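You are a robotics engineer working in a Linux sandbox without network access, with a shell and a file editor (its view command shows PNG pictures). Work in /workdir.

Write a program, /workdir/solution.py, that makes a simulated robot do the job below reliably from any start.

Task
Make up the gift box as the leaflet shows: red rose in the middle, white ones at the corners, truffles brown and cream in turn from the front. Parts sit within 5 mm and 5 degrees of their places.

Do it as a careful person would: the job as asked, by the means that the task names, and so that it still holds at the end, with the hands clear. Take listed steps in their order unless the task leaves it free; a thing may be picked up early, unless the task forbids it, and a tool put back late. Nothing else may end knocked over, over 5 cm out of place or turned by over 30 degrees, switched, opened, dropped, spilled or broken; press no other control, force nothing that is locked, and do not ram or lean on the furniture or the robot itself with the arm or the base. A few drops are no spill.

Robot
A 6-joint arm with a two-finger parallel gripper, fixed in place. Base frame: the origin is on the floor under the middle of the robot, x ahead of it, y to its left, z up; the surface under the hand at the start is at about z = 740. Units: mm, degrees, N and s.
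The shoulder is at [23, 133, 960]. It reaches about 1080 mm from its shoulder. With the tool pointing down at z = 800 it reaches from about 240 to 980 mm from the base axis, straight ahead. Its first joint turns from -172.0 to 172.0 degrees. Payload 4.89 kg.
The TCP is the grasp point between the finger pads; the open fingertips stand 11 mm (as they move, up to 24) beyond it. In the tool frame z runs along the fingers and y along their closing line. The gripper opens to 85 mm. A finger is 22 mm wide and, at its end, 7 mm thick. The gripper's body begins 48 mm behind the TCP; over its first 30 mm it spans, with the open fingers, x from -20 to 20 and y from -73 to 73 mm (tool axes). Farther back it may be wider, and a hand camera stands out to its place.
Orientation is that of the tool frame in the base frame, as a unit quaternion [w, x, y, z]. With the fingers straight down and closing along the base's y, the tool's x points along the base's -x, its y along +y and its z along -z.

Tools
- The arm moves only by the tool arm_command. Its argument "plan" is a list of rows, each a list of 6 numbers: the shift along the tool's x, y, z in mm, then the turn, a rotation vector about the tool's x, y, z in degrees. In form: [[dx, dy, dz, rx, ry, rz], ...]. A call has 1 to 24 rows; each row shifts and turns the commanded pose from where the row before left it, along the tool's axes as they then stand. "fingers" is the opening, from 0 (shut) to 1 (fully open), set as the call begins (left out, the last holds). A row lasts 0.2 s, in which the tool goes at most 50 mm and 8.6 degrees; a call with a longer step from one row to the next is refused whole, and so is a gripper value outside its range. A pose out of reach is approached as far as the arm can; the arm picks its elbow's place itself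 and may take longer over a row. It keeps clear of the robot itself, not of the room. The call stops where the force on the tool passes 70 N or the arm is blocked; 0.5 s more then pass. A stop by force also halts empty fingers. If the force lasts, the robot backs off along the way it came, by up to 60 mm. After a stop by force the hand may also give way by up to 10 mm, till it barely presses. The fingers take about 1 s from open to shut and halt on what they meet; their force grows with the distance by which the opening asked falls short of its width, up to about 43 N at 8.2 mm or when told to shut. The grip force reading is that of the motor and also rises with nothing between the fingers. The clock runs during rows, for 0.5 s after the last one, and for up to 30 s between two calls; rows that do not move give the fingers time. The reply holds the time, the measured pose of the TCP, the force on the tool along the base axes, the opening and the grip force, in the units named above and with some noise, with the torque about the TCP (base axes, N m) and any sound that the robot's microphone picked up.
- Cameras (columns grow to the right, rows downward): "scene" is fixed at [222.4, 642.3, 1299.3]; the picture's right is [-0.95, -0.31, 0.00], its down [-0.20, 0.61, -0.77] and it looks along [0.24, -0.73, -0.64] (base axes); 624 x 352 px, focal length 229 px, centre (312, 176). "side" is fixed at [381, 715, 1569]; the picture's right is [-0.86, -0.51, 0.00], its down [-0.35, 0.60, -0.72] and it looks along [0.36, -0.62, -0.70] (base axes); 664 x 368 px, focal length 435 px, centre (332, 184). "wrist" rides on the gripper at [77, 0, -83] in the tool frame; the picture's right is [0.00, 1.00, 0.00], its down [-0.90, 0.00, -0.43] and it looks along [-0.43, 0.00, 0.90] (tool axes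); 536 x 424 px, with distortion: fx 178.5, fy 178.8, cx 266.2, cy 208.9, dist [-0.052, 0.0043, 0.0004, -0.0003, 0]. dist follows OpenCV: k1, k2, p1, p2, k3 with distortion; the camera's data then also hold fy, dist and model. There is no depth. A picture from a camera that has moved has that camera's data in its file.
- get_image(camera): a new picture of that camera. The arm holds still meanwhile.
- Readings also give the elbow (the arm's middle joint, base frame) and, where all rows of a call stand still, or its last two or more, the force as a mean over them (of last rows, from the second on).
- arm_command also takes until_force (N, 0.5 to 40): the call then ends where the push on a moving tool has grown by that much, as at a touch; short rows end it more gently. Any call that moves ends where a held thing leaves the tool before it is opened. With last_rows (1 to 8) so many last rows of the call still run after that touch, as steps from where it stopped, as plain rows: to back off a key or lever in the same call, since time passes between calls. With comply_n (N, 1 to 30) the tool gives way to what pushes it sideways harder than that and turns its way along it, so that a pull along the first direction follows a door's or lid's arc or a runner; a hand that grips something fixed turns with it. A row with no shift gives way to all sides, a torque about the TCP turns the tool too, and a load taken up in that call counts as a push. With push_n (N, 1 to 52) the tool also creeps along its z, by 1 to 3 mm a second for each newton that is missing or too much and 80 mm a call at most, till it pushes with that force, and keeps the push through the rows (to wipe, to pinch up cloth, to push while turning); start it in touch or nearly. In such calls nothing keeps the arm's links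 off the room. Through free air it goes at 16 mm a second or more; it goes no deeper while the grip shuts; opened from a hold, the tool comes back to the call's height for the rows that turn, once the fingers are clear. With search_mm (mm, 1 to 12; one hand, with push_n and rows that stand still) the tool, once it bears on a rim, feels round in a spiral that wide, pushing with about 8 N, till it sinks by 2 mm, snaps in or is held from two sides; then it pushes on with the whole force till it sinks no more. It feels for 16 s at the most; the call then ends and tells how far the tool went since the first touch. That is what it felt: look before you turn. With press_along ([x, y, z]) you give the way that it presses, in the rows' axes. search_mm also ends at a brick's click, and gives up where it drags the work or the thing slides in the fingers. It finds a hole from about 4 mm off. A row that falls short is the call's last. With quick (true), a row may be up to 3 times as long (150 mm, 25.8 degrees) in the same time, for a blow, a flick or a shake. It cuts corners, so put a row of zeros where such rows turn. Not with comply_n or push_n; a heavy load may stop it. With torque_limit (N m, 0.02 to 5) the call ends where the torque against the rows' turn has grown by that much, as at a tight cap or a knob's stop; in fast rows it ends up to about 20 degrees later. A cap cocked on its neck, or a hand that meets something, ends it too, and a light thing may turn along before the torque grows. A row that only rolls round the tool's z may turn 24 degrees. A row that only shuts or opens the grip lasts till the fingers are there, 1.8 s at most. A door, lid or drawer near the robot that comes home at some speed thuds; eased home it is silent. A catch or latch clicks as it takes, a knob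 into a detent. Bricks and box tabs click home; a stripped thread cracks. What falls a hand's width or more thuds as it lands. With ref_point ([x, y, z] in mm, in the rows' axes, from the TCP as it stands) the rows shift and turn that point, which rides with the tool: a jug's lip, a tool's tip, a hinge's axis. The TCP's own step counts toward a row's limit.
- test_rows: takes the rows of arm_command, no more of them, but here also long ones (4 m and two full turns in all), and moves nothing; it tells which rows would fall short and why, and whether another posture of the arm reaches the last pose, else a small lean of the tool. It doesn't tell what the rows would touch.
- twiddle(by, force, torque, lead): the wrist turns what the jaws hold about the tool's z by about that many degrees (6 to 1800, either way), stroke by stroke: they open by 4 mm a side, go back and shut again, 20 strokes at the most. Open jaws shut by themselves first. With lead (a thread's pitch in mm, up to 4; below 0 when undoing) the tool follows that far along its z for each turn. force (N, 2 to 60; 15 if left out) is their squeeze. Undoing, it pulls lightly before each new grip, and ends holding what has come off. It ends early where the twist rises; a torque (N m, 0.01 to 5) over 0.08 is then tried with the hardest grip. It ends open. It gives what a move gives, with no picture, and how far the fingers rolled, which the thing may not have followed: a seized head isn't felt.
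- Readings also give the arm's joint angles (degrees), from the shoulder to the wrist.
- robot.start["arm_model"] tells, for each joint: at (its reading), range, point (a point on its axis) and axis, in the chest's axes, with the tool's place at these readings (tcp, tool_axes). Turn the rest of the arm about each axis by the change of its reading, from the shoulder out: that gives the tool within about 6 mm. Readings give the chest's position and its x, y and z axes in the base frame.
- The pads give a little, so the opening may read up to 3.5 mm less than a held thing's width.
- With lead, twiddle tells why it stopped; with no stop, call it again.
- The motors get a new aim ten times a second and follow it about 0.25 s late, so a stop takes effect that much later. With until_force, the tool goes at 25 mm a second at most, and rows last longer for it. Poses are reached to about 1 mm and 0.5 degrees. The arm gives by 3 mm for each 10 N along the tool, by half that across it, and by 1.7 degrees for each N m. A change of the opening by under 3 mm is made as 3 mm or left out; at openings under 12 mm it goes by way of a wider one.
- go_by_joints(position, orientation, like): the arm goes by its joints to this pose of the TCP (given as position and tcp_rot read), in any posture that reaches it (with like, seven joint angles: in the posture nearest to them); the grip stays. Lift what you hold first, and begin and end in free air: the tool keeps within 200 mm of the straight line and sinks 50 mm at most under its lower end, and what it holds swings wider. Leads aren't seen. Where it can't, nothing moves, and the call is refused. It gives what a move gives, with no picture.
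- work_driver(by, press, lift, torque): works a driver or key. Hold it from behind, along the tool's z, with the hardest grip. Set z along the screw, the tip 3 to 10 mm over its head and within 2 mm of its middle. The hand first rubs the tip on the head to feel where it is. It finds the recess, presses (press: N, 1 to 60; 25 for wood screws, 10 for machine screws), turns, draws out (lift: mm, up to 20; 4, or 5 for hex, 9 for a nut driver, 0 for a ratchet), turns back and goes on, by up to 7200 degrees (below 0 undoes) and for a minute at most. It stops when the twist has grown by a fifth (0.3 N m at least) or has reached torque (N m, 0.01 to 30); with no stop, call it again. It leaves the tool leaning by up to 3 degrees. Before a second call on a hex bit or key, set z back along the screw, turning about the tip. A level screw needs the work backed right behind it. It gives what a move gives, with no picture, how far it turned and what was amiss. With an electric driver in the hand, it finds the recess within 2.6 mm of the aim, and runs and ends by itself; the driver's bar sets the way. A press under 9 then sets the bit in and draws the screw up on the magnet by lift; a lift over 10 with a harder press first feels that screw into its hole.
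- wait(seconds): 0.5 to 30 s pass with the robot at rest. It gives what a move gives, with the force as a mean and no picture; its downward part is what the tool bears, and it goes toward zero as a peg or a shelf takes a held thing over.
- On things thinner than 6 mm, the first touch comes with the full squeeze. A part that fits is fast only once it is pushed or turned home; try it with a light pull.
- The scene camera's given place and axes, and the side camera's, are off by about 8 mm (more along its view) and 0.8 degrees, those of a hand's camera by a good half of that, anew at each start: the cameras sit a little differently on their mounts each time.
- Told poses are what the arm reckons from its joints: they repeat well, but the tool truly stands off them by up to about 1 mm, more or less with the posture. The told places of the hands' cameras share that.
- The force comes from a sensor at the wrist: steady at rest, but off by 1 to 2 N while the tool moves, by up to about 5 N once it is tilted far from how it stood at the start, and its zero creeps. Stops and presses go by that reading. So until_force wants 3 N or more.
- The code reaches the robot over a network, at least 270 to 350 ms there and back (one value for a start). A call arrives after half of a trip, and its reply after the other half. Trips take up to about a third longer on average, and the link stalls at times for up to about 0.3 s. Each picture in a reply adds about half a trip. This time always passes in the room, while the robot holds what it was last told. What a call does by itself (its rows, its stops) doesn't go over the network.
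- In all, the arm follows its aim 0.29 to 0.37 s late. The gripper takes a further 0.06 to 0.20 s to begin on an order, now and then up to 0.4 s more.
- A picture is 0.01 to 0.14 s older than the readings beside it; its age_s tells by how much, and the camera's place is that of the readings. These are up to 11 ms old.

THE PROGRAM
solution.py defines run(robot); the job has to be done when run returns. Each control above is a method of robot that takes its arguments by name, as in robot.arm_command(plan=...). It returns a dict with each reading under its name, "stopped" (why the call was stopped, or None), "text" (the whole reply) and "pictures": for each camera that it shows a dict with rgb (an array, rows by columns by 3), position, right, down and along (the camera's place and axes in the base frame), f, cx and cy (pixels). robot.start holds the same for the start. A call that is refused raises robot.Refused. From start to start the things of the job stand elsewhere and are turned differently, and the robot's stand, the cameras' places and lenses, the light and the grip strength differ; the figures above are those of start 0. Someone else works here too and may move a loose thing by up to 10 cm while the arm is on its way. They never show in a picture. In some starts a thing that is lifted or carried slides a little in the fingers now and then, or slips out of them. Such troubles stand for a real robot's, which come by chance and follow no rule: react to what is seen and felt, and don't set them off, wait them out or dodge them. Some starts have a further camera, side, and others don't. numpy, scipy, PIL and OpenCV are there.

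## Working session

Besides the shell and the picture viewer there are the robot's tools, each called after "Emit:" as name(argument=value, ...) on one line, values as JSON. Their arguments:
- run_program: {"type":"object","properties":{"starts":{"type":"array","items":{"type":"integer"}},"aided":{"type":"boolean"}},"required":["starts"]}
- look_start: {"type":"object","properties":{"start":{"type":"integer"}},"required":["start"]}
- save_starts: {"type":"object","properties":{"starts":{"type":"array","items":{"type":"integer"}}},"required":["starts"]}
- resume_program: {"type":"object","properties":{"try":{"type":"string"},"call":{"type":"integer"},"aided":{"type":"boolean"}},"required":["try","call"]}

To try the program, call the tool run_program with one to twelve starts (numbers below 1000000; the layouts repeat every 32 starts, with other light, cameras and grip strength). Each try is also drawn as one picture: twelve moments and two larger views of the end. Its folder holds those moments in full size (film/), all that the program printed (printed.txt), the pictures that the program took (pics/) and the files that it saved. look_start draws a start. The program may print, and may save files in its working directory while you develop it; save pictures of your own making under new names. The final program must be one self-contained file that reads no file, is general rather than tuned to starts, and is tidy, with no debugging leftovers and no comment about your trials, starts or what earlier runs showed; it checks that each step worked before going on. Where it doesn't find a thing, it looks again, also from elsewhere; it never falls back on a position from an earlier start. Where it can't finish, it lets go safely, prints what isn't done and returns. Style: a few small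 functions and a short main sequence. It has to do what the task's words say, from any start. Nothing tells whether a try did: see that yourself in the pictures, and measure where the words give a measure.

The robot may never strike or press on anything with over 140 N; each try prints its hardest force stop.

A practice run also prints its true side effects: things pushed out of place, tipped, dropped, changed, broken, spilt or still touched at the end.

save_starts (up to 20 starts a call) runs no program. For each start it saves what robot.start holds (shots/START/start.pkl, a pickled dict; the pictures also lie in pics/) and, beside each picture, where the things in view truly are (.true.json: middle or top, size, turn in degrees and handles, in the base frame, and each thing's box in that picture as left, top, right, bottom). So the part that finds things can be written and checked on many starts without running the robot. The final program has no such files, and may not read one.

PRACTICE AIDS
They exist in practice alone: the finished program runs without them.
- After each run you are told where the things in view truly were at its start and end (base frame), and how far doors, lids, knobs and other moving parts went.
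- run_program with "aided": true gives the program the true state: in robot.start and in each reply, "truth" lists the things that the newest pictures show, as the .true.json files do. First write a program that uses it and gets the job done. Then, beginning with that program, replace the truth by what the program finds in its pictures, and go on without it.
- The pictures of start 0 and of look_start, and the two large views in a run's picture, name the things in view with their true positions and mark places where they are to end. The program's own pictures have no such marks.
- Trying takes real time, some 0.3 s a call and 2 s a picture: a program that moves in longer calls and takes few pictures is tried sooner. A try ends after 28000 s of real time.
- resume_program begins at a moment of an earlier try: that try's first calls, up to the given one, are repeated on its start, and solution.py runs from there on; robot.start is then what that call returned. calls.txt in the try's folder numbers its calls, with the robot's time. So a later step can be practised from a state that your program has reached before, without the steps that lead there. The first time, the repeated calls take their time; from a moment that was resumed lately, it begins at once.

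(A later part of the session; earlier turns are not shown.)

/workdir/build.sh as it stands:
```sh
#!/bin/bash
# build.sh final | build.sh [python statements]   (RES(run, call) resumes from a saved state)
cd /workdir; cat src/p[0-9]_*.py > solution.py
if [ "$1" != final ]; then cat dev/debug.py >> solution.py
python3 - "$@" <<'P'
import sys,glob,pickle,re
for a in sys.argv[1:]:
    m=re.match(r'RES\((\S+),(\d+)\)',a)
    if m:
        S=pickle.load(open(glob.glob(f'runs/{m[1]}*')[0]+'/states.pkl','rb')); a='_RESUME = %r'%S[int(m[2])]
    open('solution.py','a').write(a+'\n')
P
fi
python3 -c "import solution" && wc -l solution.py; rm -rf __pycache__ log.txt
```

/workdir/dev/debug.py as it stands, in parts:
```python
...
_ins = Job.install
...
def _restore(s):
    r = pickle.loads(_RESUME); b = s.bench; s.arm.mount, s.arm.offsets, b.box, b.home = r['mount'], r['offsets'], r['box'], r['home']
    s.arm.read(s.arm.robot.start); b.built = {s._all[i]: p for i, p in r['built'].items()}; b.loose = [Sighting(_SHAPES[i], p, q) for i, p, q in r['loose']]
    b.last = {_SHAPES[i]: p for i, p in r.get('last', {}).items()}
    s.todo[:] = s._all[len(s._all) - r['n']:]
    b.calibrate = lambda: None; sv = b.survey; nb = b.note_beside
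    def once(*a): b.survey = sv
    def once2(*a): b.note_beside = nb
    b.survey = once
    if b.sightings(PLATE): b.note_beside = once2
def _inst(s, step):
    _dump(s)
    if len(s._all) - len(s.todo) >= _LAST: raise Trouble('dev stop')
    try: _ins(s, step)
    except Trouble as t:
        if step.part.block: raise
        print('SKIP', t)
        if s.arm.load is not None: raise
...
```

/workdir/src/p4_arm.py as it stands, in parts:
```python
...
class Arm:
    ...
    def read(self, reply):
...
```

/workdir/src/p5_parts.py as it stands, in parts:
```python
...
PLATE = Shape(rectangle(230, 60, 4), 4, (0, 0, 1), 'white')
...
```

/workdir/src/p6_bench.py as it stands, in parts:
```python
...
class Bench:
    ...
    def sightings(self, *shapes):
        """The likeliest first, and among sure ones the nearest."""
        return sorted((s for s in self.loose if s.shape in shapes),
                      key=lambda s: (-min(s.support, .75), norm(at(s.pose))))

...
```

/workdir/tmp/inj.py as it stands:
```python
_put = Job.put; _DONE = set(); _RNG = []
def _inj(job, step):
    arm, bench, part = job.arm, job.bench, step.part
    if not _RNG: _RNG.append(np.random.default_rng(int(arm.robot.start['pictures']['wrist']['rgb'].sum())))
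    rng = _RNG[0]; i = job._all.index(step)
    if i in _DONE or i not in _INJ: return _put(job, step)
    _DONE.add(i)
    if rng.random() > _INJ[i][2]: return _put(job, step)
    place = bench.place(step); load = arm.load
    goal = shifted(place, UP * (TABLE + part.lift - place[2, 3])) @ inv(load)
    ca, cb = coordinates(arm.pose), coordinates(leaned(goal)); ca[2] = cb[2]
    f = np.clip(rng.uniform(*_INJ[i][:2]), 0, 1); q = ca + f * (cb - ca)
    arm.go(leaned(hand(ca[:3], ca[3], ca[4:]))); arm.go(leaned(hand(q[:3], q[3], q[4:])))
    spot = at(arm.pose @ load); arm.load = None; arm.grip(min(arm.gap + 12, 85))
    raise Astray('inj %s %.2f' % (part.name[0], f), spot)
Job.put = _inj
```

```bash
cd /workdir; cat src/p2_vision.py src/p3_fallen.py
```

```text
# ---------------------------------------------------------------- vision

# Ranges of mean log brightness, log(red / green) and log(green / blue).
COLOURS = {
    'white': ((4.75, -.11, -.10), (9, .11, .19)),
    'pale': ((4.5, -.11, -.10), (9, .16, .32)),
    'black': ((0, -.22, -.18), (4.65, .10, .16)),
    'green': ((3.2, -.80, .10), (5.0, -.25, .60)),
    'gold': ((3.8, -.02, .56), (9, .32, 1.5)),
    'wood': ((4.5, .00, .17), (9, .27, .62)),
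    'brown': ((2.8, .10, .00), (4.85, .80, .55)),
    'pink': ((4.2, .20, -.60), (9, .95, .02)),
    'red': ((3.0, .95, -.80), (9, 3.0, .50)),
}

# How far a fit may readily shift and turn a thing, along and about its own axes.
LYING = np.array([4, 4, 0, 0, 0, 4.])
FREE = np.array([4, 4, 6, 0, 0, 4.])
LOOSE = np.array([4, 4, 6, 6, 6, 4.])
KNOWN = np.array([.7, .7, 0, 0, 0, .4])


def tones(rgb):
    log = np.log(np.maximum(rgb, 0) + 4)
    return np.stack([log.mean(-1), log[..., 0] - log[..., 1], log[..., 1] - log[..., 2]], -1)


def coloured(rgb, name):
    low, high = COLOURS[name]
    tone = tones(rgb)
    return ((tone > low) & (tone < high)).all(-1)


def blur(image, sigma):
    return cv2.GaussianBlur(np.float32(image), (0, 0), sigma)


def fingertip(gap):
    """How far the fingertips stand beyond the TCP."""
    return np.interp(gap, [0, 25, 40, 55, 70, 85], [24.3, 24.1, 22.8, 20.2, 16.6, 11.1])


def solve(errors, weights, guess, scale):
    """Least squares that discounts errors over scale and keeps unknowns that nothing fixes near zero."""
    error, eye = errors(guess), np.eye(len(guess))
    slope = np.array([errors(guess + 1e-3 * axis) - error for axis in eye]).T / 1e-3
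    step = np.zeros(len(guess))
    for _ in range(8):
        weighted = slope.T * weights / (1 + ((error + slope @ step) / scale) ** 2)
        step = -np.linalg.solve(weighted @ slope + eye, weighted @ error + guess)
    return guess + step


class View:
    """One picture of the wrist camera, with the hand's pose and opening."""

    def __init__(self, picture, tool, gap, mount):
        self.rgb = blur(picture['rgb'], .6)
        self.covered = np.zeros(self.rgb.shape[:2], np.uint8)
        axes = rot(rotvec(np.array([picture[k] for k in ('right', 'down', 'along')]).T))
        self.told = frame(picture['position'], axes)
        self.pose, self.tool, self.gap = self.told @ mount, tool, gap
        self.focal = np.array([picture['f'], picture['fy']])
        self.middle = np.array([picture['cx'], picture['cy']])
        self.dist = picture['dist']

    def project(self, points):
        local = carry(inv(self.pose), points)
        xy = np.clip(local[..., :2] / np.maximum(local[..., 2:], 1), -3, 3)
        k1, k2, p1, p2, k3 = self.dist
        r2 = (xy ** 2).sum(-1, keepdims=True)
        scale = 1 + r2 * (k1 + r2 * (k2 + r2 * k3)) + 2 * (p1 * xy[..., 1:] + p2 * xy[..., :1])
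        return (xy * scale + r2 * [p2, p1]) * self.focal + self.middle

    def pixels(self, uv):
        rows = uv.reshape(len(uv), -1, 2).astype(np.float32)
        rgb = cv2.remap(self.rgb, rows, None, cv2.INTER_CUBIC, borderMode=cv2.BORDER_REPLICATE)
        return rgb.reshape(*uv.shape[:-1], 3)

    def cover(self, points):
        """Marks what lies behind a body with these corners as unseen."""
        hull = cv2.convexHull(self.project(points).astype(np.int32))
        cv2.polylines(cv2.fillConvexPoly(self.covered, hull, 1), [hull], True, 1, 5)

    def sees(self, points):
        """Which points lie in the picture, neither covered nor behind the gripper."""
        uv = self.project(points)
        within = np.clip(uv, 3, np.array(self.covered.shape[::-1]) - 4)
        clear = (uv == within).all(-1) & (self.covered[within[..., 1].astype(int), within[..., 0].astype(int)] == 0)
        eye = at(inv(self.tool) @ self.pose)
        ray = carry(inv(self.tool), points) - eye
        share = (12 - eye[0]) / np.minimum(ray[..., 0], -1e-3)
        y, z = eye[1] + share * ray[..., 1], eye[2] + share * ray[..., 2]
        between = (abs(y) * 1.3 < self.gap / 2 - 1) & (z > -25)
        return clear & ((z > fingertip(self.gap) + 3) | between | (share > 1))

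    def top_view(self, plane, radius, grain):
        """The picture laid onto a square of a plane: colours, which are seen, and their places in the plane."""
        steps = np.arange(-round(radius / grain), round(radius / grain) + 1) * grain
        places = np.dstack(np.meshgrid(steps, steps, 0))
        points = carry(plane, places)
        return self.pixels(self.project(points)), self.sees(points), places


class Trace:
    """The picture's edges next to those of a shape. A wall that faces the camera ends at its foot."""

    def __init__(self, view, shape, pose, window):
        facing = ((at(inv(pose) @ view.pose) - shape.points) * shape.normals).sum(1) > 0
        self.view, self.points = view, shape.points - np.outer(shape.walls * facing, UP)
        self.seen = view.sees(carry(pose, self.points))
        uv = view.project(carry(pose, self.points))
        along = view.project(carry(pose, self.points + .5 * np.cross(UP, shape.normals))) - uv
        along /= norm(along, axis=1, keepdims=True) + 1e-9
        outward = view.project(carry(pose, self.points + .5 * shape.normals)) - uv
        self.across = along[:, ::-1] * [1, -1]
        self.across *= np.sign((outward * self.across).sum(1, keepdims=True))
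        steps = np.arange(-window - 1, window + 1.01, .25)
        line = uv[:, None] + steps[:, None] * self.across[:, None]
        profile = sum(view.pixels(line + k * along[:, None]) for k in (-.8, 0, .8)) @ shape.channel / 3
        fall, steps = profile[:, :-6] - profile[:, 6:], steps[3:-3]
        best = (fall * (1 - .3 * (steps / window) ** 2))[:, 1:-1].argmax(1) + 1
        a, b, c = (fall[np.arange(len(fall)), best + k] for k in (-1, 0, 1))
        offset = steps[best] + .25 * np.clip((c - a) / np.maximum(4 * b - 2 * a - 2 * c, 1e-6), -2, 2)
        self.uv = uv + offset[:, None] * self.across
        self.strength = np.clip(b / 5 - .4, 0, 1) * self.seen

    def misfit(self, pose):
        return ((self.view.project(carry(pose, self.points)) - self.uv) * self.across).sum(1)


@dataclass(eq=False)
class Shape:
    """A thing's edges, with its origin under its middle. `channel` is higher on it than beside it."""
    edges: list
    top: float
    channel: tuple
    colour: str
    period: int = 180       # the turn after which it looks the same
    inset: float = 4        # how far inside the edges its colour is checked, unless `spots` are given
    spots: list = None
    grain: float = 3        # mm to a cell of the search
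    twins: tuple = ()       # poses that look almost the same

    def __post_init__(self):
        edges = np.array(self.edges)
        self.points, self.normals, self.walls = edges[:, :3], edges[:, 3:6], edges[:, 6]
        self.weights = edges[:, 7] / edges[:, 7].sum()
        self.patches = np.array(self.spots or self.points - self.inset * self.normals)[:, :3]
        self.radius = norm(self.points[:, :2], axis=1).max()

    def corners(self, pose):
        """Points whose hull holds the thing."""
        return carry(pose, [*self.points, *(self.points - np.outer(self.walls, UP)), np.zeros(3)])

    def tinted(self, view, pose):
        """The share of its patches in sight that have its colour."""
        patches = carry(pose, self.patches)
        right = coloured(view.pixels(view.project(patches)), self.colour)[view.sees(patches)]
        return right.sum() / max(len(right), 1)

    def fit(self, view, pose, slack=LYING, windows=(4, 2.5, 1.5), least=.45):
        """Lays the edges on the picture. Gives the pose and its support: the share of edges that bear it out."""
        free, change = np.diag(slack)[slack > 0], np.zeros((slack > 0).sum())
        for window in windows:
            trace = Trace(view, self, pose @ nudge(change @ free), window)
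            change = solve(lambda q: trace.misfit(pose @ nudge(q @ free)), trace.strength, change, window / 3)
        pose = pose @ nudge(change @ free)
        agrees = trace.strength * (abs(trace.misfit(pose)) < 1)
        by_side = self.weights @ agrees / max(self.weights @ trace.seen, least)
        by_length = agrees.sum() / max(trace.seen.sum(), .67 * least * len(agrees))
        return pose, min(by_side, by_length) * min(1, 1.5 * self.tinted(view, pose))

    def search(self, view, base, radius, spread=None, slack=LYING, count=4):
        """Fitted poses and their support, the best first, around a pose and turned from it by up to spread."""
        grain, half = self.grain, int(self.radius / self.grain) + 2
        rgb, seen, places = view.top_view(base @ flat(z=self.top), radius + half * grain, grain)
        slope = -np.dstack(np.gradient(blur(rgb @ self.channel, .7))[::-1])
        slope *= (seen / (norm(slope, axis=2) + 2))[..., None]
        tint = np.float32(coloured(rgb, self.colour) & seen)
        weights = np.sqrt(self.weights)[:, None] / np.sqrt(self.weights).sum()

        def match(image, points, values):
            kernel = np.zeros((2 * half + 1, 2 * half + 1, values.shape[1]), np.float32)
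            np.add.at(kernel, tuple((points / grain + half).round().astype(int).T[::-1]), values)
            return cv2.matchTemplate(image, kernel, cv2.TM_CCORR)

        spread = self.period / 2 if spread is None else min(spread, self.period / 2)
        steps = int(spread * self.radius / grain / 90 + .5)
        yaws = np.arange(-steps, steps + 1) * spread / max(steps, 1)
        scores = np.array([match(slope, self.points @ turn, self.normals @ turn * weights)
                           * match(tint, self.patches @ turn, np.array([[1 / len(self.patches)]]))
                           for turn in (rot(UP * yaw)[:2].T for yaw in yaws)])
        best, found = scores.max(0), []
        rows, columns = np.nonzero((best == ndimage.maximum_filter(best, 5)) & (best > .04))
        for i in np.argsort(-best[rows, columns])[:count]:
            yaw = yaws[scores[:, rows[i], columns[i]].argmax()]
            pose, support = self.fit(view, base @ flat(*places[rows[i] + half, columns[i] + half], yaw), slack)
            found += [(pose, support)] + [self.fit(view, pose @ twin, slack) for twin in self.twins]
        return sorted(found, key=lambda f: -f[1])


class Head(Shape):
    """A rose, found as a blob of its colour. Its x runs along the head's longer side."""

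    def fit(self, view, pose, *_, **__):
        return pose, self.tinted(view, pose)

    def search(self, view, base, radius, *_, **__):
        rgb, seen, places = view.top_view(base @ flat(z=self.top), radius + 36, self.grain)
        mask = ndimage.binary_closing(coloured(rgb, self.colour), iterations=2)
        mask = ndimage.binary_opening(ndimage.binary_fill_holes(mask), iterations=2) & seen
        density = blur(mask, 11 / self.grain) - blur(mask, 24 / self.grain)
        found = []
        for spot in places[(density == ndimage.maximum_filter(density, 15)) & (density > .2)]:
            for _ in range(4):
                distance = norm(places - spot, axis=2)
                head = places[mask & (distance < 30)]
                spot = head.mean(0)
            spread, axes = np.linalg.eigh(np.cov(head[:, :2].T))
            short, long = 4 * np.sqrt(spread)
            around = (mask | ~seen)[(distance > 31) & (distance < 35)].mean()
            if 29 < short < 50 and 38 < long < 62 and norm(spot) < radius:
                found.append((base @ flat(*spot, heading(axes[:, 1])), 1 - 2 * around))
        return sorted(found, key=lambda f: -f[1])


class Strip(Shape):
    """An upright card, found from above as a thin white line. Its y runs along the line."""

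    def fit(self, view, pose, *_, **__):
        return pose, len(self.search(view, pose, 14))

    def search(self, view, base, radius, *_, **__):
        rgb, seen, places = view.top_view(base @ flat(z=self.top), radius + 40, self.grain)
        whiteness = tones(rgb) @ [1, -1, -2]
        ridge = whiteness - ndimage.grey_opening(whiteness, size=round(15 / self.grain))
        peak = np.maximum(ndimage.maximum_filter(ridge, round(25 / self.grain)), .7)
        labels = ndimage.label((ridge > peak / 2) & coloured(rgb, self.colour) & seen, np.ones((3, 3)))[0]
        found = []
        for label in np.nonzero(np.bincount(labels.ravel())[1:] * self.grain ** 2 > 50)[0] + 1:
            line = places[labels == label]
            spread, axes = np.linalg.eigh(np.cov(line[:, :2].T))
            along, across = (line[:, :2] @ axes[:, ::-1]).T
            middle = axes @ [across.mean(), (along.min() + along.max()) / 2]
            if spread[0] < 12 and 49 < np.ptp(along) < 75 and norm(middle) < radius:
                found.append((base @ flat(*middle, 0, wrap(heading(axes[:, 0]), 180)), 1 - norm(middle) / 1000))
        return sorted(found, key=lambda f: -f[1])


def edge(middle, normal, length, wall=0):
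    """Probes along a straight edge: point, outward normal, height of the wall below, weight."""
    count = max(int(length / 7), 3)
    return [[*(middle + t * np.cross(UP, normal)), *normal, wall, 1 / count]
            for t in np.linspace(-length / 2, length / 2, count)]


def rectangle(width, depth, z, wall=0, way=1, corner=3, sides=(X, -X, Y, -Y)):
    """The edges of a block's top, or with way -1 of an opening."""
    size = np.array([width, depth, 0])
    return [probe for n in sides for probe in
            edge(n * size / 2 + UP * z, n * way, max(size.sum() - abs(n) @ size - 2 * corner, .5), wall)]


def circle(diameter, z, way=1, centre=(0, 0), count=12, wall=0):
    normals = [unit(360 * i / count) for i in range(count)]
    return [[*(n * diameter / 2 + [*centre, z]), *n * way, wall, .7 / count] for n in normals]


def stem_end(views, plane):
    """Where a held rose's stem, the one line that is green in all views, ends in a plane of the hand; or None."""
    tops = [view.top_view(view.tool @ plane, 24, .5) for view in views]
    green, places = np.min([-tones(rgb)[..., 1] for rgb, _, _ in tops], axis=0), tops[0][2]
    ridge = ndimage.uniform_filter1d(green - ndimage.grey_opening(green, size=(41, 1)), 7, axis=0)
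    xs, ys = places[0, :, 0], places[:, 0, 1]
    lines = np.array([y + slope * (xs + 20) for y in np.arange(-9, 9.1, .5) for slope in np.arange(-.3, .31, .03)])
    along = ridge[np.searchsorted(ys, lines - .25), range(len(xs))] * (xs > -12)
    sums = np.cumsum(along - along.max() / 2 * (xs > -12), axis=1)
    line, end = np.unravel_index(sums.argmax(), sums.shape)
    return carry(plane, [xs[end - 3], lines[line, end - 3], 0]) if sums.max() > .5 else None


def calibrate(views, shape, poses):
    """The camera's offset on its mount and a thing's pose, from views of it and its rough pose in each."""
    start, guess = flat(*at(poses[0])[:2], TABLE, yaw_of(poses[0])), np.zeros(10)

    def unpack(q):
        mount = nudge(q[:6] * [8, 8, 8, .8, .8, .8])
        for view in views:
            view.pose = view.told @ mount
        return mount, start @ flat(10 * q[6], 10 * q[7], 0, 2 * q[8]), q[9]

    def errors(q):
        _, pose, bloom = unpack(q)
        return np.concatenate([t.misfit(pose) + bloom for t in traces])

    for scale in (8, 2, .7, .4):
        traces = [Trace(view, shape, pose, 3) for view, pose in zip(views, poses)]
        guess = solve(errors, np.concatenate([t.strength for t in traces]), guess, scale)
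        mount, pose, _ = unpack(guess)
        poses = [pose] * len(views)
    return mount, pose


# ---------------------------------------------------------------- finding a part that has fallen

def region(view, colour, box, spot):
    """How surely each pixel has a colour. Wood and gold are told by being yellower than the table round a spot."""
    if colour not in ('wood', 'gold'):
        return coloured(view.rgb, colour)
    white = np.median(tones(view.pixels(view.project(carry(box, BOX.patches)))), axis=0)
    light, red, yellow = np.moveaxis(tones(blur(view.rgb, .7)) - white, 2, 0)
    near = norm(np.dstack(np.indices(red.shape)[::-1]) - view.project(spot), axis=2) < 110
    table = near & (light > -1.4) & (red > .1) & (red < .45) & (yellow > .17) & (yellow < .6)
    ratio = np.percentile([.66, *red[table] / yellow[table]], 65)
    excess = (ratio * yellow - red) / (.04 if colour == 'wood' else .1)
    return np.clip(excess - .3, 0, 1) * (yellow > .17) * (red > (.05 if colour == 'wood' else -.1)) * (light > -1.6)


def behind_box(box, eye, points):
    """Which points the box's walls hide from the eye."""
    eye, points = carry(inv(box), eye), carry(inv(box), points)
    at_rim = points + (eye - points) * (60 - points[..., 2:]) / (eye[2] - points[..., 2:])
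    inside = [(abs(p[..., :2]) < [130, 93]).all(-1) for p in (points, at_rim)]
    return (points[..., 2] < 55) & (inside[0] != inside[1])


def evolve(score, poses, rng, count, scale, spin):
    """Improves the best poses side by side by ever smaller random changes, till one is left."""
    for scale, count in zip(np.geomspace(scale, .4, 20), np.geomspace(count, 1.5, 20).astype(int)):
        tries = np.repeat(poses[np.argsort(-score(poses, scale))[:count]], 1200 // count, axis=0)
        change = rng.normal(0, scale, (len(tries), 6)) * (rng.random((len(tries), 6)) < .5)
        change[::1200 // count] = 0
        tries[:, :3, 3] += (tries[:, :3, :3] @ change[:, :3, None])[..., 0]
        tries[:, :3, :3] = tries[:, :3, :3] @ rot(change[:, 3:] * spin)
        poses = tries.reshape(count, -1, 4, 4)[range(count), score(tries, scale).reshape(count, -1).argmax(1)]
    return poses[0]


@dataclass
class Hold:
    """A way to hold a block."""
    start: np.ndarray       # the hand's pose on it as the fingers begin to close
    end: np.ndarray         # and once they have turned it flush with their pads
    width: float
    opening: float
    cost: float


class Block:
    """A part as a plain block with holes in its top. Its origin is in its middle, its x along its length."""

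    def __init__(self, size, yaw=0, holes=(), hollow=False, topsy=True):
        self.size, self.hollow = np.array(size, float), hollow
        self.topsy = topsy                              # whether either face may be taken for its top
        self.middle = flat(z=size[2] / 2, yaw=yaw)      # on the part
        self.corners = np.array(list(product((-.5, .5), repeat=3))) * size
        self.inner = np.array(list(product(*[np.linspace(3 - s / 2, s / 2 - 3, s // 40 + 2) for s in size])))
        probes = [[carry(inv(self.middle), p[:3]), UP, 0 * UP, 3 * rot(-yaw * UP) @ p[3:6]] for p in holes]
        for m, n in combinations([X, Y, UP, -X, -Y, -UP], 2):
            along = np.cross(m, n) * size
            for t in np.arange(7 - norm(along) / 2, norm(along) / 2 - 3, 14) / max(norm(along), 1):
                probes.append([(m + n) * size / 2 + t * along, m, n, 1.8 * (m + n)])
        self.probes = np.array(probes).transpose(1, 0, 2)   # points on edges, the two faces there, the way out

    def match(self, view, image, box, poses, scale):
        """How well the block's colour and outline fit one picture, at each pose."""
        points, m, n, out = self.probes
        axes, middles = poses[:, :3, :3], poses[:, None, :3, 3]

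        def read(local):
            places = local @ axes.transpose(0, 2, 1) + middles
            values = cv2.remap(image, np.float32(view.project(places)), None, cv2.INTER_LINEAR)
            return np.where(behind_box(box, at(view.pose), places)[..., None], np.nan, values)

        rays = (at(view.pose) - middles) @ axes - points
        outline = ((rays * m).sum(-1) > 0) != ((rays * n).sum(-1) > 0)
        on, off = read(points - out), read(points + out * max(scale / 3, 1))
        contrast = np.tanh(norm((on - off) * [4, 8, 8, 1], axis=-1)) * (.2 + on[..., 3]) * (1 - .7 * off[..., 3])
        edges = (np.nan_to_num(contrast, nan=.3) * outline).sum(1) / np.maximum(outline.sum(1), len(points) / 2)
        return edges + .7 * np.nan_to_num(read(self.inner)[..., 3], nan=.4).mean(1)

    def find(self, views, colour, box, spot):
        """Its pose near a spot, however it lies, and how well that fits the pictures."""
        regions = [np.where(view.covered, .3, region(view, colour, box, spot)) for view in views]
        images = [np.float32(np.dstack([tones(view.rgb), blur(mask, 1)])) for view, mask in zip(views, regions)]

        def score(poses, scale):
            lowest = (poses[:, 2, :3] @ self.corners.T).min(1)
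            poses[:, 2, 3] = np.maximum(poses[:, 2, 3], TABLE - lowest)
            fits = [self.match(view, image, box, poses, scale) for view, image in zip(views, images)]
            return np.mean(fits, axis=0) - .002 * (poses[:, 2, 3] - TABLE)

        rng, spin = np.random.default_rng(0), 120 / np.hypot(np.roll(self.size, 1), np.roll(self.size, 2))
        poses = np.array([flat(*rng.normal(spot[:2], 35), TABLE + rng.uniform(0, 90), rng.uniform(0, 360))
                          @ frame(axes=rot(rng.normal(0, 12, 3)) @ rot(X * rng.uniform(-100, 100) * (i % 2)))
                          for i in range(8000)])
        rough = evolve(score, poses, rng, 150, 12, spin)
        rolled = [rough @ frame(axes=rot(UP * yaw) @ rot(X * roll)) for yaw in (0, 180) for roll in range(0, 360, 10)]
        best = evolve(score, np.array(rolled), rng, 72, 5, spin)
        return best @ nudge([0, 0, 0, 180 * (self.topsy and best[2, 2] < 0), 0, 0]), score(best[None], 0)[0]

    def holds(self):
        """Across it from each of its long sides, or on each wall. A board may be swung up as the fingers close."""
        for side, x, pitch, yaw in product((0, 90, 180, 270), (0, 30, -30, 60, -60), (0, 20, -20), (0, 180)):
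            width, height = np.roll(self.size[1:], side // 90)
            foot, sideways = frame(axes=rot(X * side)) @ flat(x, 0, -height / 2), side % 180 > 0
            if self.hollow:
                foot, width, height, sideways = flat(yaw=side) @ flat(x, 84, -self.size[2] / 2), 3, self.size[2], 0
            grasp = frame(UP * max(height - 24, height / 2 - 8), rot(Y * pitch)) @ hand(UP * fingertip(width), yaw)
            for swing, margin in product((0, 15, -15, 30, -30) if width == 6 else (0,), (12, 24)):
                opening = width + margin + 2 * height * np.sin(np.radians(abs(swing)))
                cost = 10 * sideways + abs(x) / 20 + abs(pitch) / 6 + abs(swing) / 12 - margin / 1.5
                yield Hold(foot @ frame(axes=rot(X * swing)) @ grasp, foot @ grasp, width, opening, cost)
```

```bash
cd /workdir; python3 - <<'P'
s=open('dev/debug.py').read()
s=s.replace("""    b.calibrate = lambda: None; sv = b.survey; nb = b.note_beside
    def once(*a): b.survey = sv
    def once2(*a): b.note_beside = nb
    b.survey = once
    if b.sightings(PLATE): b.note_beside = once2
""","""    b.calibrate = lambda: None; sv = b.survey
    def once(*a): b.survey = sv
    b.survey = once
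""")
s=s.replace("    try: _ins(s, step)\n","    try: return _ins(s, step)\n")
open('dev/debug.py','w').write(s)
P
cp -r src tmp/src_v4; ./build.sh "$(cat tmp/inj.py)" "_INJ={0:(.15,.9,.8),1:(.2,1.05,.6),2:(.5,1.05,.4),3:(.5,1.05,.4),4:(.5,1.05,.5),5:(.5,1,.7)}"; ls runs | tail -5; cat dev/final.py
```

```text
1379 solution.py
029_start93
029_start94
029_start98
030_start91
031_start88
exec(open('dev/lib.py').read())
# final.py runs... : the last aided truth, in the box's frame
for run in sys.argv[1:]:
  for d in sorted(glob.glob(f'runs/{run}*')):
    P=pk(d[5:])[1]; T=P[max(P)]['truth']; b=[t for t in T if 'gift box' in t['name']][0]; B=inv(flat(*b['centre'][:2],740,b['yaw']))
    out=[]
    for t in T:
        p=carry(B,t['centre']); n=t['name'].split()[-1]
        if n=='box': continue
        if n=='rose':
            g=np.array([-38.3,0])+56*np.round((p[:2]-[-38.3,0])/56); out.append('r%+.0f%+.0f z%d t%d'%(*(p[:2]-g),p[2],t['tilt']))
        else: out.append('%s%.0f,%.0f z%d y%.0f t%d'%(n[0].upper(),*p,wrap(t['yaw']-b['yaw'],180),t['tilt']))
    print(d[-3:],' '.join(out))
```

Emit:
run_program(starts=[120,123,130,126,125,136], aided=true)

```text
start 120: the program ran to its end; ended at 104 s after 54 calls; force stops 0; side effects: none; picture: runs/032_start120/film.png
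truly, at the start (base frame, mm): wooden gift box middle [342.0, -592.0, 770.0], turned -175.0 degrees; plywood divider middle [285.0, -401.0, 771.0], turned -71.0 degrees; plastic liner middle [89.0, -474.0, 758.0], turned 180.0 degrees; foam bar middle [124.0, -657.0, 762.0], turned -89.0 degrees; foam bar middle [72.0, -844.0, 762.0], turned 88.0 degrees; foam bar middle [-66.0, -729.0, 762.0], turned -131.0 degrees; short rose middle [696.0, -553.0, 795.0], turned -165.0 degrees; short rose middle [717.0, -626.0, 795.0], turned -125.0 degrees; short rose middle [532.0, -518.0, 795.0], turned -85.0 degrees; short rose middle [551.0, -589.0, 795.0], turned -45.0 degrees; short rose middle [568.0, -666.0, 795.0], turned -5.0 degrees; short rose middle [676.0, -477.0, 795.0], turned 35.0 degrees; short rose middle [642.0, -643.0, 795.0], turned 75.0 degrees; short rose middle [603.0, -498.0, 795.0], turned 115.0 degrees; short rose middle [622.0, -572.0, 795.0], turned 155.0 degrees; truffle insert middle [-131.0, -504.0, 765.0], turned -3.0 degrees
truly, at the end (base frame, mm): wooden gift box middle [342.0, -592.0, 770.0], turned -175.0 degrees; plywood divider middle [285.0, -401.0, 771.0], turned -71.0 degrees; plastic liner middle [89.0, -474.0, 758.0], turned 180.0 degrees; foam bar middle [124.0, -657.0, 762.0], turned -89.0 degrees; foam bar middle [72.0, -844.0, 762.0], turned 88.0 degrees; foam bar middle [-66.0, -729.0, 762.0], turned -131.0 degrees; short rose middle [696.0, -553.0, 795.0], turned -165.0 degrees; short rose middle [717.0, -626.0, 795.0], turned -125.0 degrees; short rose middle [532.0, -518.0, 795.0], turned -85.0 degrees; short rose middle [551.0, -589.0, 795.0], turned -45.0 degrees; short rose middle [568.0, -666.0, 795.0], turned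 -5.0 degrees; short rose middle [676.0, -477.0, 795.0], turned 35.0 degrees; short rose middle [642.0, -643.0, 795.0], turned 75.0 degrees; short rose middle [603.0, -498.0, 795.0], turned 115.0 degrees; short rose middle [622.0, -572.0, 795.0], turned 155.0 degrees; truffle insert middle [-131.0, -504.0, 765.0], turned -3.0 degrees
[30] divider: the arm fell short of its goal; [31] divider: the arm fell short of its goal; [32] divider: the arm fell short of its goal; [33] divider: the arm fell short of its goal; [34] divider: the arm fell short of its goal; [35] divider: the arm fell short of its goal; [36] divider: the arm fell short of its goal; [37] divider: the arm fell short of its goal;

start 123: the program ran to its end; ended at 1674 s after 741 calls; force stops 0; side effects: none; picture: runs/032_start123/film.png
truly, at the start (base frame, mm): wooden gift box middle [608.0, -380.0, 770.0], turned -136.0 degrees; plywood divider middle [531.0, -251.0, 771.0], turned -33.0 degrees; plastic liner middle [320.0, -496.0, 758.0], turned -70.0 degrees; foam bar middle [537.0, -586.0, 762.0], turned -50.0 degrees; foam bar middle [500.0, -726.0, 762.0], turned 114.0 degrees; foam bar middle [357.0, -790.0, 762.0], turned 100.0 degrees; short rose middle [867.0, -106.0, 795.0], turned -121.0 degrees; short rose middle [933.0, -144.0, 795.0], turned -81.0 degrees; short rose middle [725.0, -196.0, 795.0], turned -41.0 degrees; short rose middle [788.0, -234.0, 795.0], turned -1.0 degrees; short rose middle [854.0, -277.0, 795.0], turned 39.0 degrees; short rose middle [800.0, -66.0, 795.0], turned 79.0 degrees; short rose middle [891.0, -209.0, 795.0], turned 119.0 degrees; short rose middle [762.0, -132.0, 795.0], turned 159.0 degrees; short rose middle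 [827.0, -171.0, 795.0], turned -161.0 degrees; truffle insert middle [126.0, -669.0, 765.0], turned 79.0 degrees
truly, at the end (base frame, mm): wooden gift box middle [608.0, -381.0, 770.0], turned -136.0 degrees; plywood divider middle [568.0, -420.0, 773.0], turned 44.0 degrees; plastic liner middle [636.0, -354.0, 766.0], turned 44.0 degrees; foam bar middle [596.0, -314.0, 774.0], turned -136.0 degrees; foam bar middle [635.0, -353.0, 774.0], turned 44.0 degrees; foam bar middle [673.0, -395.0, 774.0], turned -136.0 degrees; short rose middle [638.0, -275.0, 801.0], turned -74.0 degrees; short rose middle [596.0, -312.0, 801.0], turned -86.0 degrees; short rose middle [715.0, -356.0, 801.0], turned -75.0 degrees; short rose middle [594.0, -393.0, 801.0], turned -88.0 degrees; short rose middle [634.0, -353.0, 801.0], turned 98.0 degrees; short rose middle [676.0, -317.0, 801.0], turned 94.0 degrees; short rose middle [556.0, -354.0, 801.0], turned 104.0 degrees; short rose middle [673.0, -397.0, 801.0], turned 92.0 degrees; short rose middle [632.0, -434.0, 801.0], turned 104.0 degrees; truffle insert middle [541.0, -448.0, 773.0], turned -136.0 degrees
[38] divider: inj d 0.26; [58] divider: the grip missed the fallen divider; [131] divider: the part slipped out of the fingers; [250] foam bar: inj f 1.00; [327] foam bar: inj f 0.89; [741] The gift box is made up.;

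start 130: the program ran to its end; ended at 1531 s after 722 calls; force stops 0; side effects: none; picture: runs/032_start130/film.png
truly, at the start (base frame, mm): wooden gift box middle [770.0, 48.0, 770.0], turned -91.0 degrees; plywood divider middle [614.0, 51.0, 771.0], turned 9.0 degrees; plastic liner middle [658.0, -242.0, 758.0], turned -89.0 degrees; foam bar middle [850.0, -155.0, 762.0], turned 0.0 degrees; foam bar middle [857.0, -246.0, 762.0], turned -2.0 degrees; foam bar middle [1016.0, -376.0, 762.0], turned 122.0 degrees; short rose middle [775.0, 394.0, 795.0], turned -85.0 degrees; short rose middle [850.0, 403.0, 795.0], turned -45.0 degrees; short rose middle [713.0, 237.0, 795.0], turned -5.0 degrees; short rose middle [787.0, 244.0, 795.0], turned 35.0 degrees; short rose middle [865.0, 249.0, 795.0], turned 75.0 degrees; short rose middle [696.0, 386.0, 795.0], turned 115.0 degrees; short rose middle [855.0, 325.0, 795.0], turned 155.0 degrees; short rose middle [705.0, 310.0, 795.0], turned -165.0 degrees; short rose middle [781.0, 317.0, 795.0], turned -125.0 degrees; truffle insert middle [743.0, -457.0, 765.0], turned -98.0 degrees
truly, at the end (base frame, mm): wooden gift box middle [770.0, 49.0, 770.0], turned -91.0 degrees; plywood divider middle [769.0, -8.0, 773.0], turned -91.0 degrees; plastic liner middle [772.0, 87.0, 766.0], turned -91.0 degrees; foam bar middle [716.0, 89.0, 774.0], turned -91.0 degrees; foam bar middle [826.0, 86.0, 774.0], turned 90.0 degrees; foam bar middle [770.0, 87.0, 774.0], turned -91.0 degrees; short rose middle [718.0, 144.0, 801.0], turned -31.0 degrees; short rose middle [715.0, 87.0, 801.0], turned -34.0 degrees; short rose middle [828.0, 142.0, 801.0], turned -31.0 degrees; short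 rose middle [770.0, 31.0, 801.0], turned -43.0 degrees; short rose middle [770.0, 86.0, 801.0], turned 145.0 degrees; short rose middle [772.0, 141.0, 801.0], turned 139.0 degrees; short rose middle [715.0, 32.0, 801.0], turned 147.0 degrees; short rose middle [828.0, 85.0, 801.0], turned 138.0 degrees; short rose middle [825.0, 29.0, 801.0], turned 149.0 degrees; truffle insert middle [769.0, -47.0, 773.0], turned -91.0 degrees
[42] divider: inj d 0.65; [143] liner: inj l 0.62; [283] foam bar: inj f 0.88; [722] The gift box is made up.;

start 126: the program ran to its end; ended at 2990 s after 1365 calls; force stops 0; side effects: none; picture: runs/032_start126/film.png
truly, at the start (base frame, mm): wooden gift box middle [684.0, -297.0, 770.0], turned -135.0 degrees; plywood divider middle [501.0, -239.0, 771.0], turned -69.0 degrees; plastic liner middle [397.0, -421.0, 758.0], turned -134.0 degrees; foam bar middle [596.0, -495.0, 762.0], turned -50.0 degrees; foam bar middle [568.0, -647.0, 762.0], turned 122.0 degrees; foam bar middle [484.0, -774.0, 762.0], turned -169.0 degrees; short rose middle [939.0, -43.0, 795.0], turned -150.0 degrees; short rose middle [979.0, -107.0, 795.0], turned -110.0 degrees; short rose middle [772.0, -52.0, 795.0], turned -70.0 degrees; short rose middle [809.0, -116.0, 795.0], turned -30.0 degrees; short rose middle [846.0, -186.0, 795.0], turned 10.0 degrees; short rose middle [900.0, 26.0, 795.0], turned 50.0 degrees; short rose middle [911.0, -144.0, 795.0], turned 90.0 degrees; short rose middle [835.0, -14.0, 795.0], turned 130.0 degrees; short rose middle [873.0, -80.0, 795.0], turned 170.0 degrees; truffle insert middle [216.0, -568.0, 765.0], turned -40.0 degrees
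truly, at the end (base frame, mm): wooden gift box middle [684.0, -297.0, 770.0], turned -135.0 degrees; plywood divider middle [645.0, -337.0, 773.0], turned -135.0 degrees; plastic liner middle [712.0, -269.0, 766.0], turned -135.0 degrees; foam bar middle [671.0, -230.0, 774.0], turned -135.0 degrees; foam bar middle [752.0, -308.0, 774.0], turned 45.0 degrees; foam bar middle [712.0, -270.0, 774.0], turned -135.0 degrees; short rose middle [712.0, -192.0, 801.0], turned -77.0 degrees; short rose middle [671.0, -231.0, 801.0], turned -86.0 degrees; short rose middle [792.0, -270.0, 801.0], turned -73.0 degrees; short rose middle [751.0, -309.0, 801.0], turned -86.0 degrees; short rose middle [710.0, -271.0, 801.0], turned -81.0 degrees; short rose middle [673.0, -312.0, 801.0], turned 97.0 degrees; short rose middle [926.0, -104.0, 788.0], turned 99.0 degrees; short rose middle [752.0, -233.0, 801.0], turned 93.0 degrees; short rose middle [711.0, -349.0, 801.0], turned 106.0 degrees; truffle insert middle [617.0, -366.0, 773.0], turned -135.0 degrees
[38] divider: inj d 0.51; [108] divider: the divider is no longer there; [122] divider: the part slipped out of the fingers; [164] liner: the liner is no longer there; [178] liner: inj l 0.79; [280] foam bar: inj f 1.00; [317] insert: inj i 0.63; [462] card: no card is in sight;

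start 125: the program ran to its end; ended at 1598 s after 732 calls; force stops 0; side effects: none; picture: runs/032_start125/film.png
truly, at the start (base frame, mm): wooden gift box middle [826.0, -19.0, 770.0], turned -89.0 degrees; plywood divider middle [651.0, -28.0, 771.0], turned -9.0 degrees; plastic liner middle [705.0, -273.0, 758.0], turned -82.0 degrees; foam bar middle [1016.0, -434.0, 762.0], turned -120.0 degrees; foam bar middle [1005.0, -234.0, 762.0], turned 4.0 degrees; foam bar middle [847.0, -437.0, 762.0], turned 0.0 degrees; short rose middle [802.0, 341.0, 795.0], turned -80.0 degrees; short rose middle [876.0, 357.0, 795.0], turned -40.0 degrees; short rose middle [754.0, 180.0, 795.0], turned 0.0 degrees; short rose middle [826.0, 194.0, 795.0], turned 40.0 degrees; short rose middle [904.0, 205.0, 795.0], turned 80.0 degrees; short rose middle [724.0, 328.0, 795.0], turned 120.0 degrees; short rose middle [887.0, 280.0, 795.0], turned 160.0 degrees; short rose middle [739.0, 253.0, 795.0], turned -160.0 degrees; short rose middle [814.0, 266.0, 795.0], turned -120.0 degrees; truffle insert middle [677.0, -490.0, 765.0], turned -8.0 degrees
truly, at the end (base frame, mm): wooden gift box middle [856.0, -17.0, 770.0], turned -87.0 degrees; plywood divider middle [859.0, -72.0, 773.0], turned 93.0 degrees; plastic liner middle [853.0, 23.0, 766.0], turned -87.0 degrees; foam bar middle [854.0, 23.0, 774.0], turned -87.0 degrees; foam bar middle [910.0, 27.0, 774.0], turned 93.0 degrees; foam bar middle [797.0, 18.0, 774.0], turned 93.0 degrees; short rose middle [795.0, 74.0, 801.0], turned -28.0 degrees; short rose middle [798.0, 18.0, 801.0], turned -37.0 degrees; short rose middle [907.0, 83.0, 801.0], turned -26.0 degrees; short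 rose middle [858.0, -32.0, 801.0], turned -37.0 degrees; short rose middle [855.0, 23.0, 801.0], turned 153.0 degrees; short rose middle [852.0, 79.0, 801.0], turned 142.0 degrees; short rose middle [801.0, -38.0, 801.0], turned 154.0 degrees; short rose middle [910.0, 25.0, 801.0], turned 142.0 degrees; short rose middle [913.0, -30.0, 801.0], turned 152.0 degrees; truffle insert middle [862.0, -112.0, 773.0], turned -87.0 degrees
[50] divider: inj d 0.63; [168] foam bar: inj f 0.58; [256] foam bar: inj f 0.75; [732] The gift box is made up.;

start 136: the program ran to its end; ended at 1786 s after 794 calls; force stops 0; side effects: none; picture: runs/032_start136/film.png
truly, at the start (base frame, mm): wooden gift box middle [609.0, -519.0, 770.0], turned -128.0 degrees; plywood divider middle [496.0, -396.0, 771.0], turned -69.0 degrees; plastic liner middle [296.0, -624.0, 758.0], turned -116.0 degrees; foam bar middle [494.0, -719.0, 762.0], turned -43.0 degrees; foam bar middle [411.0, -809.0, 762.0], turned -20.0 degrees; foam bar middle [388.0, -950.0, 762.0], turned 139.0 degrees; short rose middle [855.0, -261.0, 795.0], turned -137.0 degrees; short rose middle [908.0, -315.0, 795.0], turned -97.0 degrees; short rose middle [694.0, -309.0, 795.0], turned -57.0 degrees; short rose middle [745.0, -362.0, 795.0], turned -17.0 degrees; short rose middle [797.0, -422.0, 795.0], turned 23.0 degrees; short rose middle [801.0, -204.0, 795.0], turned 63.0 degrees; short rose middle [850.0, -366.0, 795.0], turned 103.0 degrees; short rose middle [746.0, -258.0, 795.0], turned 143.0 degrees; short rose middle [799.0, -313.0, 795.0], turned -177.0 degrees; truffle insert middle [169.0, -874.0, 765.0], turned -151.0 degrees
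truly, at the end (base frame, mm): wooden gift box middle [609.0, -519.0, 770.0], turned -128.0 degrees; plywood divider middle [574.0, -564.0, 773.0], turned -128.0 degrees; plastic liner middle [631.0, -488.0, 766.0], turned -127.0 degrees; foam bar middle [588.0, -454.0, 774.0], turned -126.0 degrees; foam bar middle [675.0, -522.0, 774.0], turned 53.0 degrees; foam bar middle [632.0, -488.0, 774.0], turned -127.0 degrees; short rose middle [622.0, -409.0, 801.0], turned -69.0 degrees; short rose middle [586.0, -455.0, 801.0], turned -74.0 degrees; short rose middle [710.0, -477.0, 801.0], turned -63.0 degrees; short rose middle [598.0, -532.0, 801.0], turned -79.0 degrees; short rose middle [631.0, -488.0, 801.0], turned -70.0 degrees; short rose middle [666.0, -446.0, 801.0], turned 103.0 degrees; short rose middle [554.0, -501.0, 801.0], turned 112.0 degrees; short rose middle [675.0, -524.0, 801.0], turned 104.0 degrees; short rose middle [641.0, -568.0, 801.0], turned 114.0 degrees; truffle insert middle [550.0, -595.0, 773.0], turned -128.0 degrees
[37] divider: the part slipped out of the fingers; [144] liner: inj l 0.82; [215] foam bar: inj f 0.73; [329] foam bar: inj f 0.88; [405] insert: inj i 0.81; [794] The gift box is made up.;
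```

```bash
cd /workdir; sed -n 1,30p runs/032_start120/log.txt | cut -c1-220; echo; grep -n "PRINT" runs/032_start126/log.txt | cut -c1-150
```

```text
[6 12s]   find_box -> None (328.3 -585.5 740.0 y-173.9)
[8 16s]     search white [[(332.1 -598.6 738.5 y-173.8) 0.95] [(349.8 -596.6 738.5 y-173.9) 0.59] [(328.3 -564.5 738.3 y-173.7) 0.45]]
[11 23s]     search white [[(345.6 -582.2 740.1 y-173.9) 0.99] [(309.4 -586.1 740.1 y-173.9) 0.60] [(352.3 -617.0 744.8 y-173.3) 0.37]]
[13 28s]     search white [[(340.3 -591.0 740.1 y-174.0) 0.96] [(353.9 -589.6 739.9 y-174.1) 0.57] [(322.2 -592.9 739.9 y-174.1) 0.56]]
[15 32s]     search white [[(339.3 -589.7 740.2 y-174.2) 0.87] [(321.4 -591.5 739.9 y-174.1) 0.39] [(358.2 -587.7 739.8 y-174.1) 0.33]]
[17 35s]     search white [[(339.3 -590.6 739.7 y-174.9) 0.91] [(340.7 -607.1 739.7 y-175.0) 0.56] [(323.7 -591.9 739.7 y-174.9) 0.41]]
[19 39s]     search white [[(339.4 -590.9 739.8 y-174.9) 0.90] [(360.3 -589.1 739.9 y-174.9) 0.59]]
[19 39s]   calibrate -> None (339.6 -590.9 740.0 y-174.9)[8.5 5.4 1.6][-0.5 -0.7  0.8]
[29 68s]   survey [divider liner foam bar] -> None wood(720.6 -571.0 746.0 y14.6)0.64 wood(594.4 -474.8 746.0 y-75.6)0.61 white(619.4 -569.1 745.0 y142.5)0.95 white(693.1 -551.4 745.0 y-177.4)0.96 pink(713.6 -621.3 745.0
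[29 68s] INSTALL divider
[30 74s] PRINT divider: the arm fell short of its goal
[31 75s] PRINT divider: the arm fell short of its goal
[32 76s] PRINT divider: the arm fell short of its goal
[33 78s] PRINT divider: the arm fell short of its goal
[34 79s] PRINT divider: the arm fell short of its goal
[35 80s] PRINT divider: the arm fell short of its goal
[36 81s] PRINT divider: the arm fell short of its goal
[37 82s] PRINT divider: the arm fell short of its goal
[38 84s] PRINT divider: the arm fell short of its goal
[39 85s] PRINT divider: the arm fell short of its goal
[40 86s] PRINT divider: the arm fell short of its goal
[41 87s] PRINT divider: the arm fell short of its goal
[42 89s] PRINT divider: the arm fell short of its goal
[43 90s] PRINT divider: the arm fell short of its goal
[44 91s] PRINT divider: the arm fell short of its goal
[45 92s] PRINT divider: the arm fell short of its goal
[46 94s] PRINT divider: the arm fell short of its goal
[47 95s] PRINT divider: the arm fell short of its goal
[48 96s] PRINT divider: the arm fell short of its goal
[49 97s] PRINT divider: the arm fell short of its goal

18:[38 96s] PRINT divider: inj d 0.51
52:[108 266s] PRINT divider: the divider is no longer there
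62:[122 296s] PRINT divider: the part slipped out of the fingers
90:[164 383s] PRINT liner: the liner is no longer there
99:[178 412s] PRINT liner: inj l 0.79
153:[280 643s] PRINT foam bar: inj f 1.00
182:[317 726s] PRINT insert: inj i 0.63
283:[462 1060s] PRINT card: no card is in sight
286:[483 1118s] PRINT card: no card is in sight
289:[504 1174s] PRINT card: no card is in sight
292:[525 1231s] PRINT card: no card is in sight
295:[546 1288s] PRINT card: no card is in sight
298:[567 1344s] PRINT card: no card is in sight
301:[588 1400s] PRINT card: no card is in sight
304:[609 1458s] PRINT card: no card is in sight
305:[609 1458s] PRINT SKIP the card could not be put in its place
380:[713 1660s] PRINT white rose: the part slipped out of the fingers
419:[791 1822s] PRINT white rose: the white rose is no longer there
447:[857 1962s] PRINT white rose: the white rose is no longer there
473:[925 2102s] PRINT white rose: the white rose is no longer there
496:[986 2232s] PRINT white rose: the white rose is no longer there
520:[1049 2363s] PRINT white rose: the white rose is no longer there
554:[1133 2531s] PRINT white rose: the white rose is no longer there
574:[1187 2646s] PRINT white rose: the white rose is no longer there
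595:[1243 2764s] PRINT white rose: the white rose is no longer there
596:[1243 2764s] PRINT SKIP the white rose could not be put in its place
682:[1365 2990s] PRINT Put in, but not seen to sit right: card, white rose
```

```bash
cd /workdir; ls runs/032_start120 runs/032_start120/pics | head -30; sed -n 20,34p runs/032_start120/calls.txt | cut -c1-400
```

```text
runs/032_start120:
calls.txt
film
film.png
log.txt
pics
pics.pkl
printed.txt
solution.py
states.pkl

runs/032_start120/pics:
000_scene.json
000_scene.png
000_side.json
000_side.png
000_wrist.json
000_wrist.png
002_wrist.json
002_wrist.png
005_wrist.json
005_wrist.png
007_wrist.json
007_wrist.png
010_wrist.json
010_wrist.png
014_wrist.json
014_wrist.png
017_wrist.json
017_wrist.png
20 43.8 s arm_command
21 44.1 s get_image
22 50.7 s arm_command
23 51.1 s get_image
24 57.2 s arm_command
25 57.6 s get_image
26 63.1 s arm_command
27 63.5 s get_image
28 68.3 s arm_command
29 68.7 s get_image
30 73.8 s arm_command
31 75.1 s arm_command
32 76.3 s arm_command
33 77.5 s arm_command
34 78.8 s arm_command
```

```bash
cd /workdir; sed -n 368,425p runs/032_start126/log.txt | cut -c1-200; cat dev/show.py
```

```text
[700 1635s]     fit white by (-0.2 -0.0 0.0 y0.0) 1.00
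[700 1635s]     fit white by (0.0 0.0 0.0 y-0.0) 1.00
[700 1635s]     fit white by (0.0 0.0 0.0 y-0.0) 1.00
[700 1635s]   see_built v white rose [4. 4. 0. 0. 0. 4.] -> True (16.6 55.7 11.0 y45.2)
[700 1635s] INSTALL white rose
[702 1639s]     search white [[(909.3 -141.0 745.0 y-103.2) 1.00] [(929.3 -258.2 745.0 y-137.7) 0.22]]
[702 1639s]   plan_grip white rose white(909.3 -141.0 745.0 y-103.2)1.00 -> [(909.3 -141.0 832.3 y84.8) (909.3 -141.0 745.0 y-103.2)] 
[703 1642s]    grip 52.0 -> 51.9 f0.1 F[-0.4, 0.5, 0.7]
[705 1644s]     fit white by (0.0 0.0 0.0 y-0.0) 1.00
[710 1654s]   enter (909.3 -141.0 832.3 y84.8) 28 -> 0.48 
[711 1657s]    grip 29.5 -> 33.6 f12.2 F[-0.2, -0.8, 0.2]
[712 1659s] PUT white rose
[713 1660s] PRINT white rose: the part slipped out of the fingers
[715 1662s]     search white [[(940.8 -43.0 745.0 y17.5) 1.00]]
[715 1662s]   plan_grip white rose white(940.8 -43.0 745.0 y17.5)1.00 -> [(940.8 -43.0 832.3 y25.5) (940.8 -43.0 745.0 y-162.5)] 
[716 1664s]    grip 52.0 -> 52.5 f0.2 F[1.0, -0.4, 0.6]
[718 1668s]     fit white by (0.0 0.0 0.0 y-0.0) 0.92
[720 1675s]   enter (940.8 -43.0 832.3 y25.5) 28 -> 0.87 
[721 1676s]    grip 29.5 -> 34.5 f14.0 F[-0.4, -0.2, 2.2]
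[722 1678s] PUT white rose
[726 1681s]   see_stem -> None [-1.  -1.9 87.3]
[728 1686s]     fit white by (0.3 3.4 0.0 y0.2) 0.79
[728 1686s]     fit green by (-0.5 -0.2 0.0 y0.0) 0.13
[728 1686s]   see_built v foam bar -> False (-37.2 -56.3 12.0 y0.2)
[734 1702s]    STOP stopped in row 21: the force on the tool changed by as much   [710.6, -193.4, 839.3] [0.3, -0.3, 1.1] [0.03, -0.08, 0.0] 33.9
[734 1702s]   enter (712.7 -193.0 836.3 y98.5 t1.4) 47 -> 3.25 
[735 1703s]    grip 41.9 -> 42.0 f0.0 F[0.2, -0.1, 0.9]
[736 1705s] INSPECT white rose
[738 1707s]     fit white by (-0.6 -3.6 0.0 y-0.2) 1.00
[738 1707s]     fit white by (0.0 0.0 0.0 y-0.0) 0.96
[738 1707s]     fit white by (0.0 0.0 0.0 y-0.0) 0.96
[738 1707s]   see_built v white rose [4. 4. 0. 0. 0. 4.] -> True (-93.2 -56.5 11.0 y45.2)
[738 1707s] INSTALL white rose
[740 1713s]     search white []
[742 1716s]     search white []
[753 1740s]   survey [white rose pink rose pink rose] 740 9 -> None wood(696.2 76.8 746.0 y-45.2)0.62 wood(464.9 -251.9 746.0 y-69.3)0.57 wood(215.8 -760.2 746.0 y45.1)0.60 white(877.2 -102.3 745.0 y-
[755 1748s]     search white []
[757 1750s]     search white [[(899.4 -105.2 745.0 y8.4) 1.00]]
[759 1753s]     search white []
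[762 1761s]     search white []
[764 1763s]     search white []
[766 1766s]     search white []
[768 1768s]     search white []
[770 1772s]     search white []
[772 1775s]     search white []
[782 1799s]   survey [white rose pink rose pink rose] 860 -9 -> None wood(696.2 76.8 746.0 y-45.2)0.62 wood(464.9 -251.9 746.0 y-69.3)0.57 wood(215.8 -760.2 746.0 y45.1)0.60 white(893.7 -103.6 745.0 y
[785 1811s]     search white []
[787 1813s]     search white [[(902.8 -105.9 745.0 y-1.4) 1.00]]
[787 1813s]   plan_grip white rose white(902.8 -105.9 745.0 y-1.4)1.00 -> [(902.8 -105.9 832.3 y-173.4) (902.8 -105.9 745.0 y-1.4)] 
[788 1815s]    grip 52.0 -> 51.9 f0.0 F[-0.7, -0.4, 0.8]
[791 1822s]     fit white by (0.0 0.0 0.0 y0.0) 0.12
[791 1822s] PRINT white rose: the white rose is no longer there
[793 1825s]     search white []
[795 1827s]     search white [[(889.2 -107.3 745.0 y-163.4) 1.00]]
[797 1830s]     search white []
[799 1836s]     search white [[(514.3 -859.6 745.0 y46.8) 0.95] [(550.5 -965.0 745.0 y73.3) -0.45]]
[799 1836s]   plan_grip white rose white(514.3 -859.6 745.0 y46.8)1.00 -> [None None] 
[799 1836s] PULL white rose (514.3 -859.6 745.0 y46.8)
exec(open('dev/lib.py').read())
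# show.py cols scale crop run:call[:PART] ...   (nearest picture at or after the call)
cols,s=int(sys.argv[1]),float(sys.argv[2]); x0,y0,x1,y1=map(int,sys.argv[3].split(',')) if sys.argv[3]!='-' else (0,0,536,300)
ims=[];lab=[]
for a in sys.argv[4:]:
    f=a.split(':'); run=f[0] if '_' in f[0] else RUN+'_start'+f[0]; RUN=run.split('_')[0]
    n=min(k for k in pk(run)[1] if k>=int(f[1])); v,r=vw(run,n); im=draw(v,None,None,s=s)
    if len(f)>2:
        if f[2]=='BOX': im=draw(v,BOX,r['box'],im,s=s)
        elif r['held'] is not None: im=draw(v,eval(f[2]).shape,v.tool@r['held'],im,s=s)
    ims.append(im[int(y0*s):int(y1*s),int(x0*s):int(x1*s)]); lab.append(run.split('start')[1]+':%d'%n)
mont(ims,cols,'tmp/a.png',1,lab)
```

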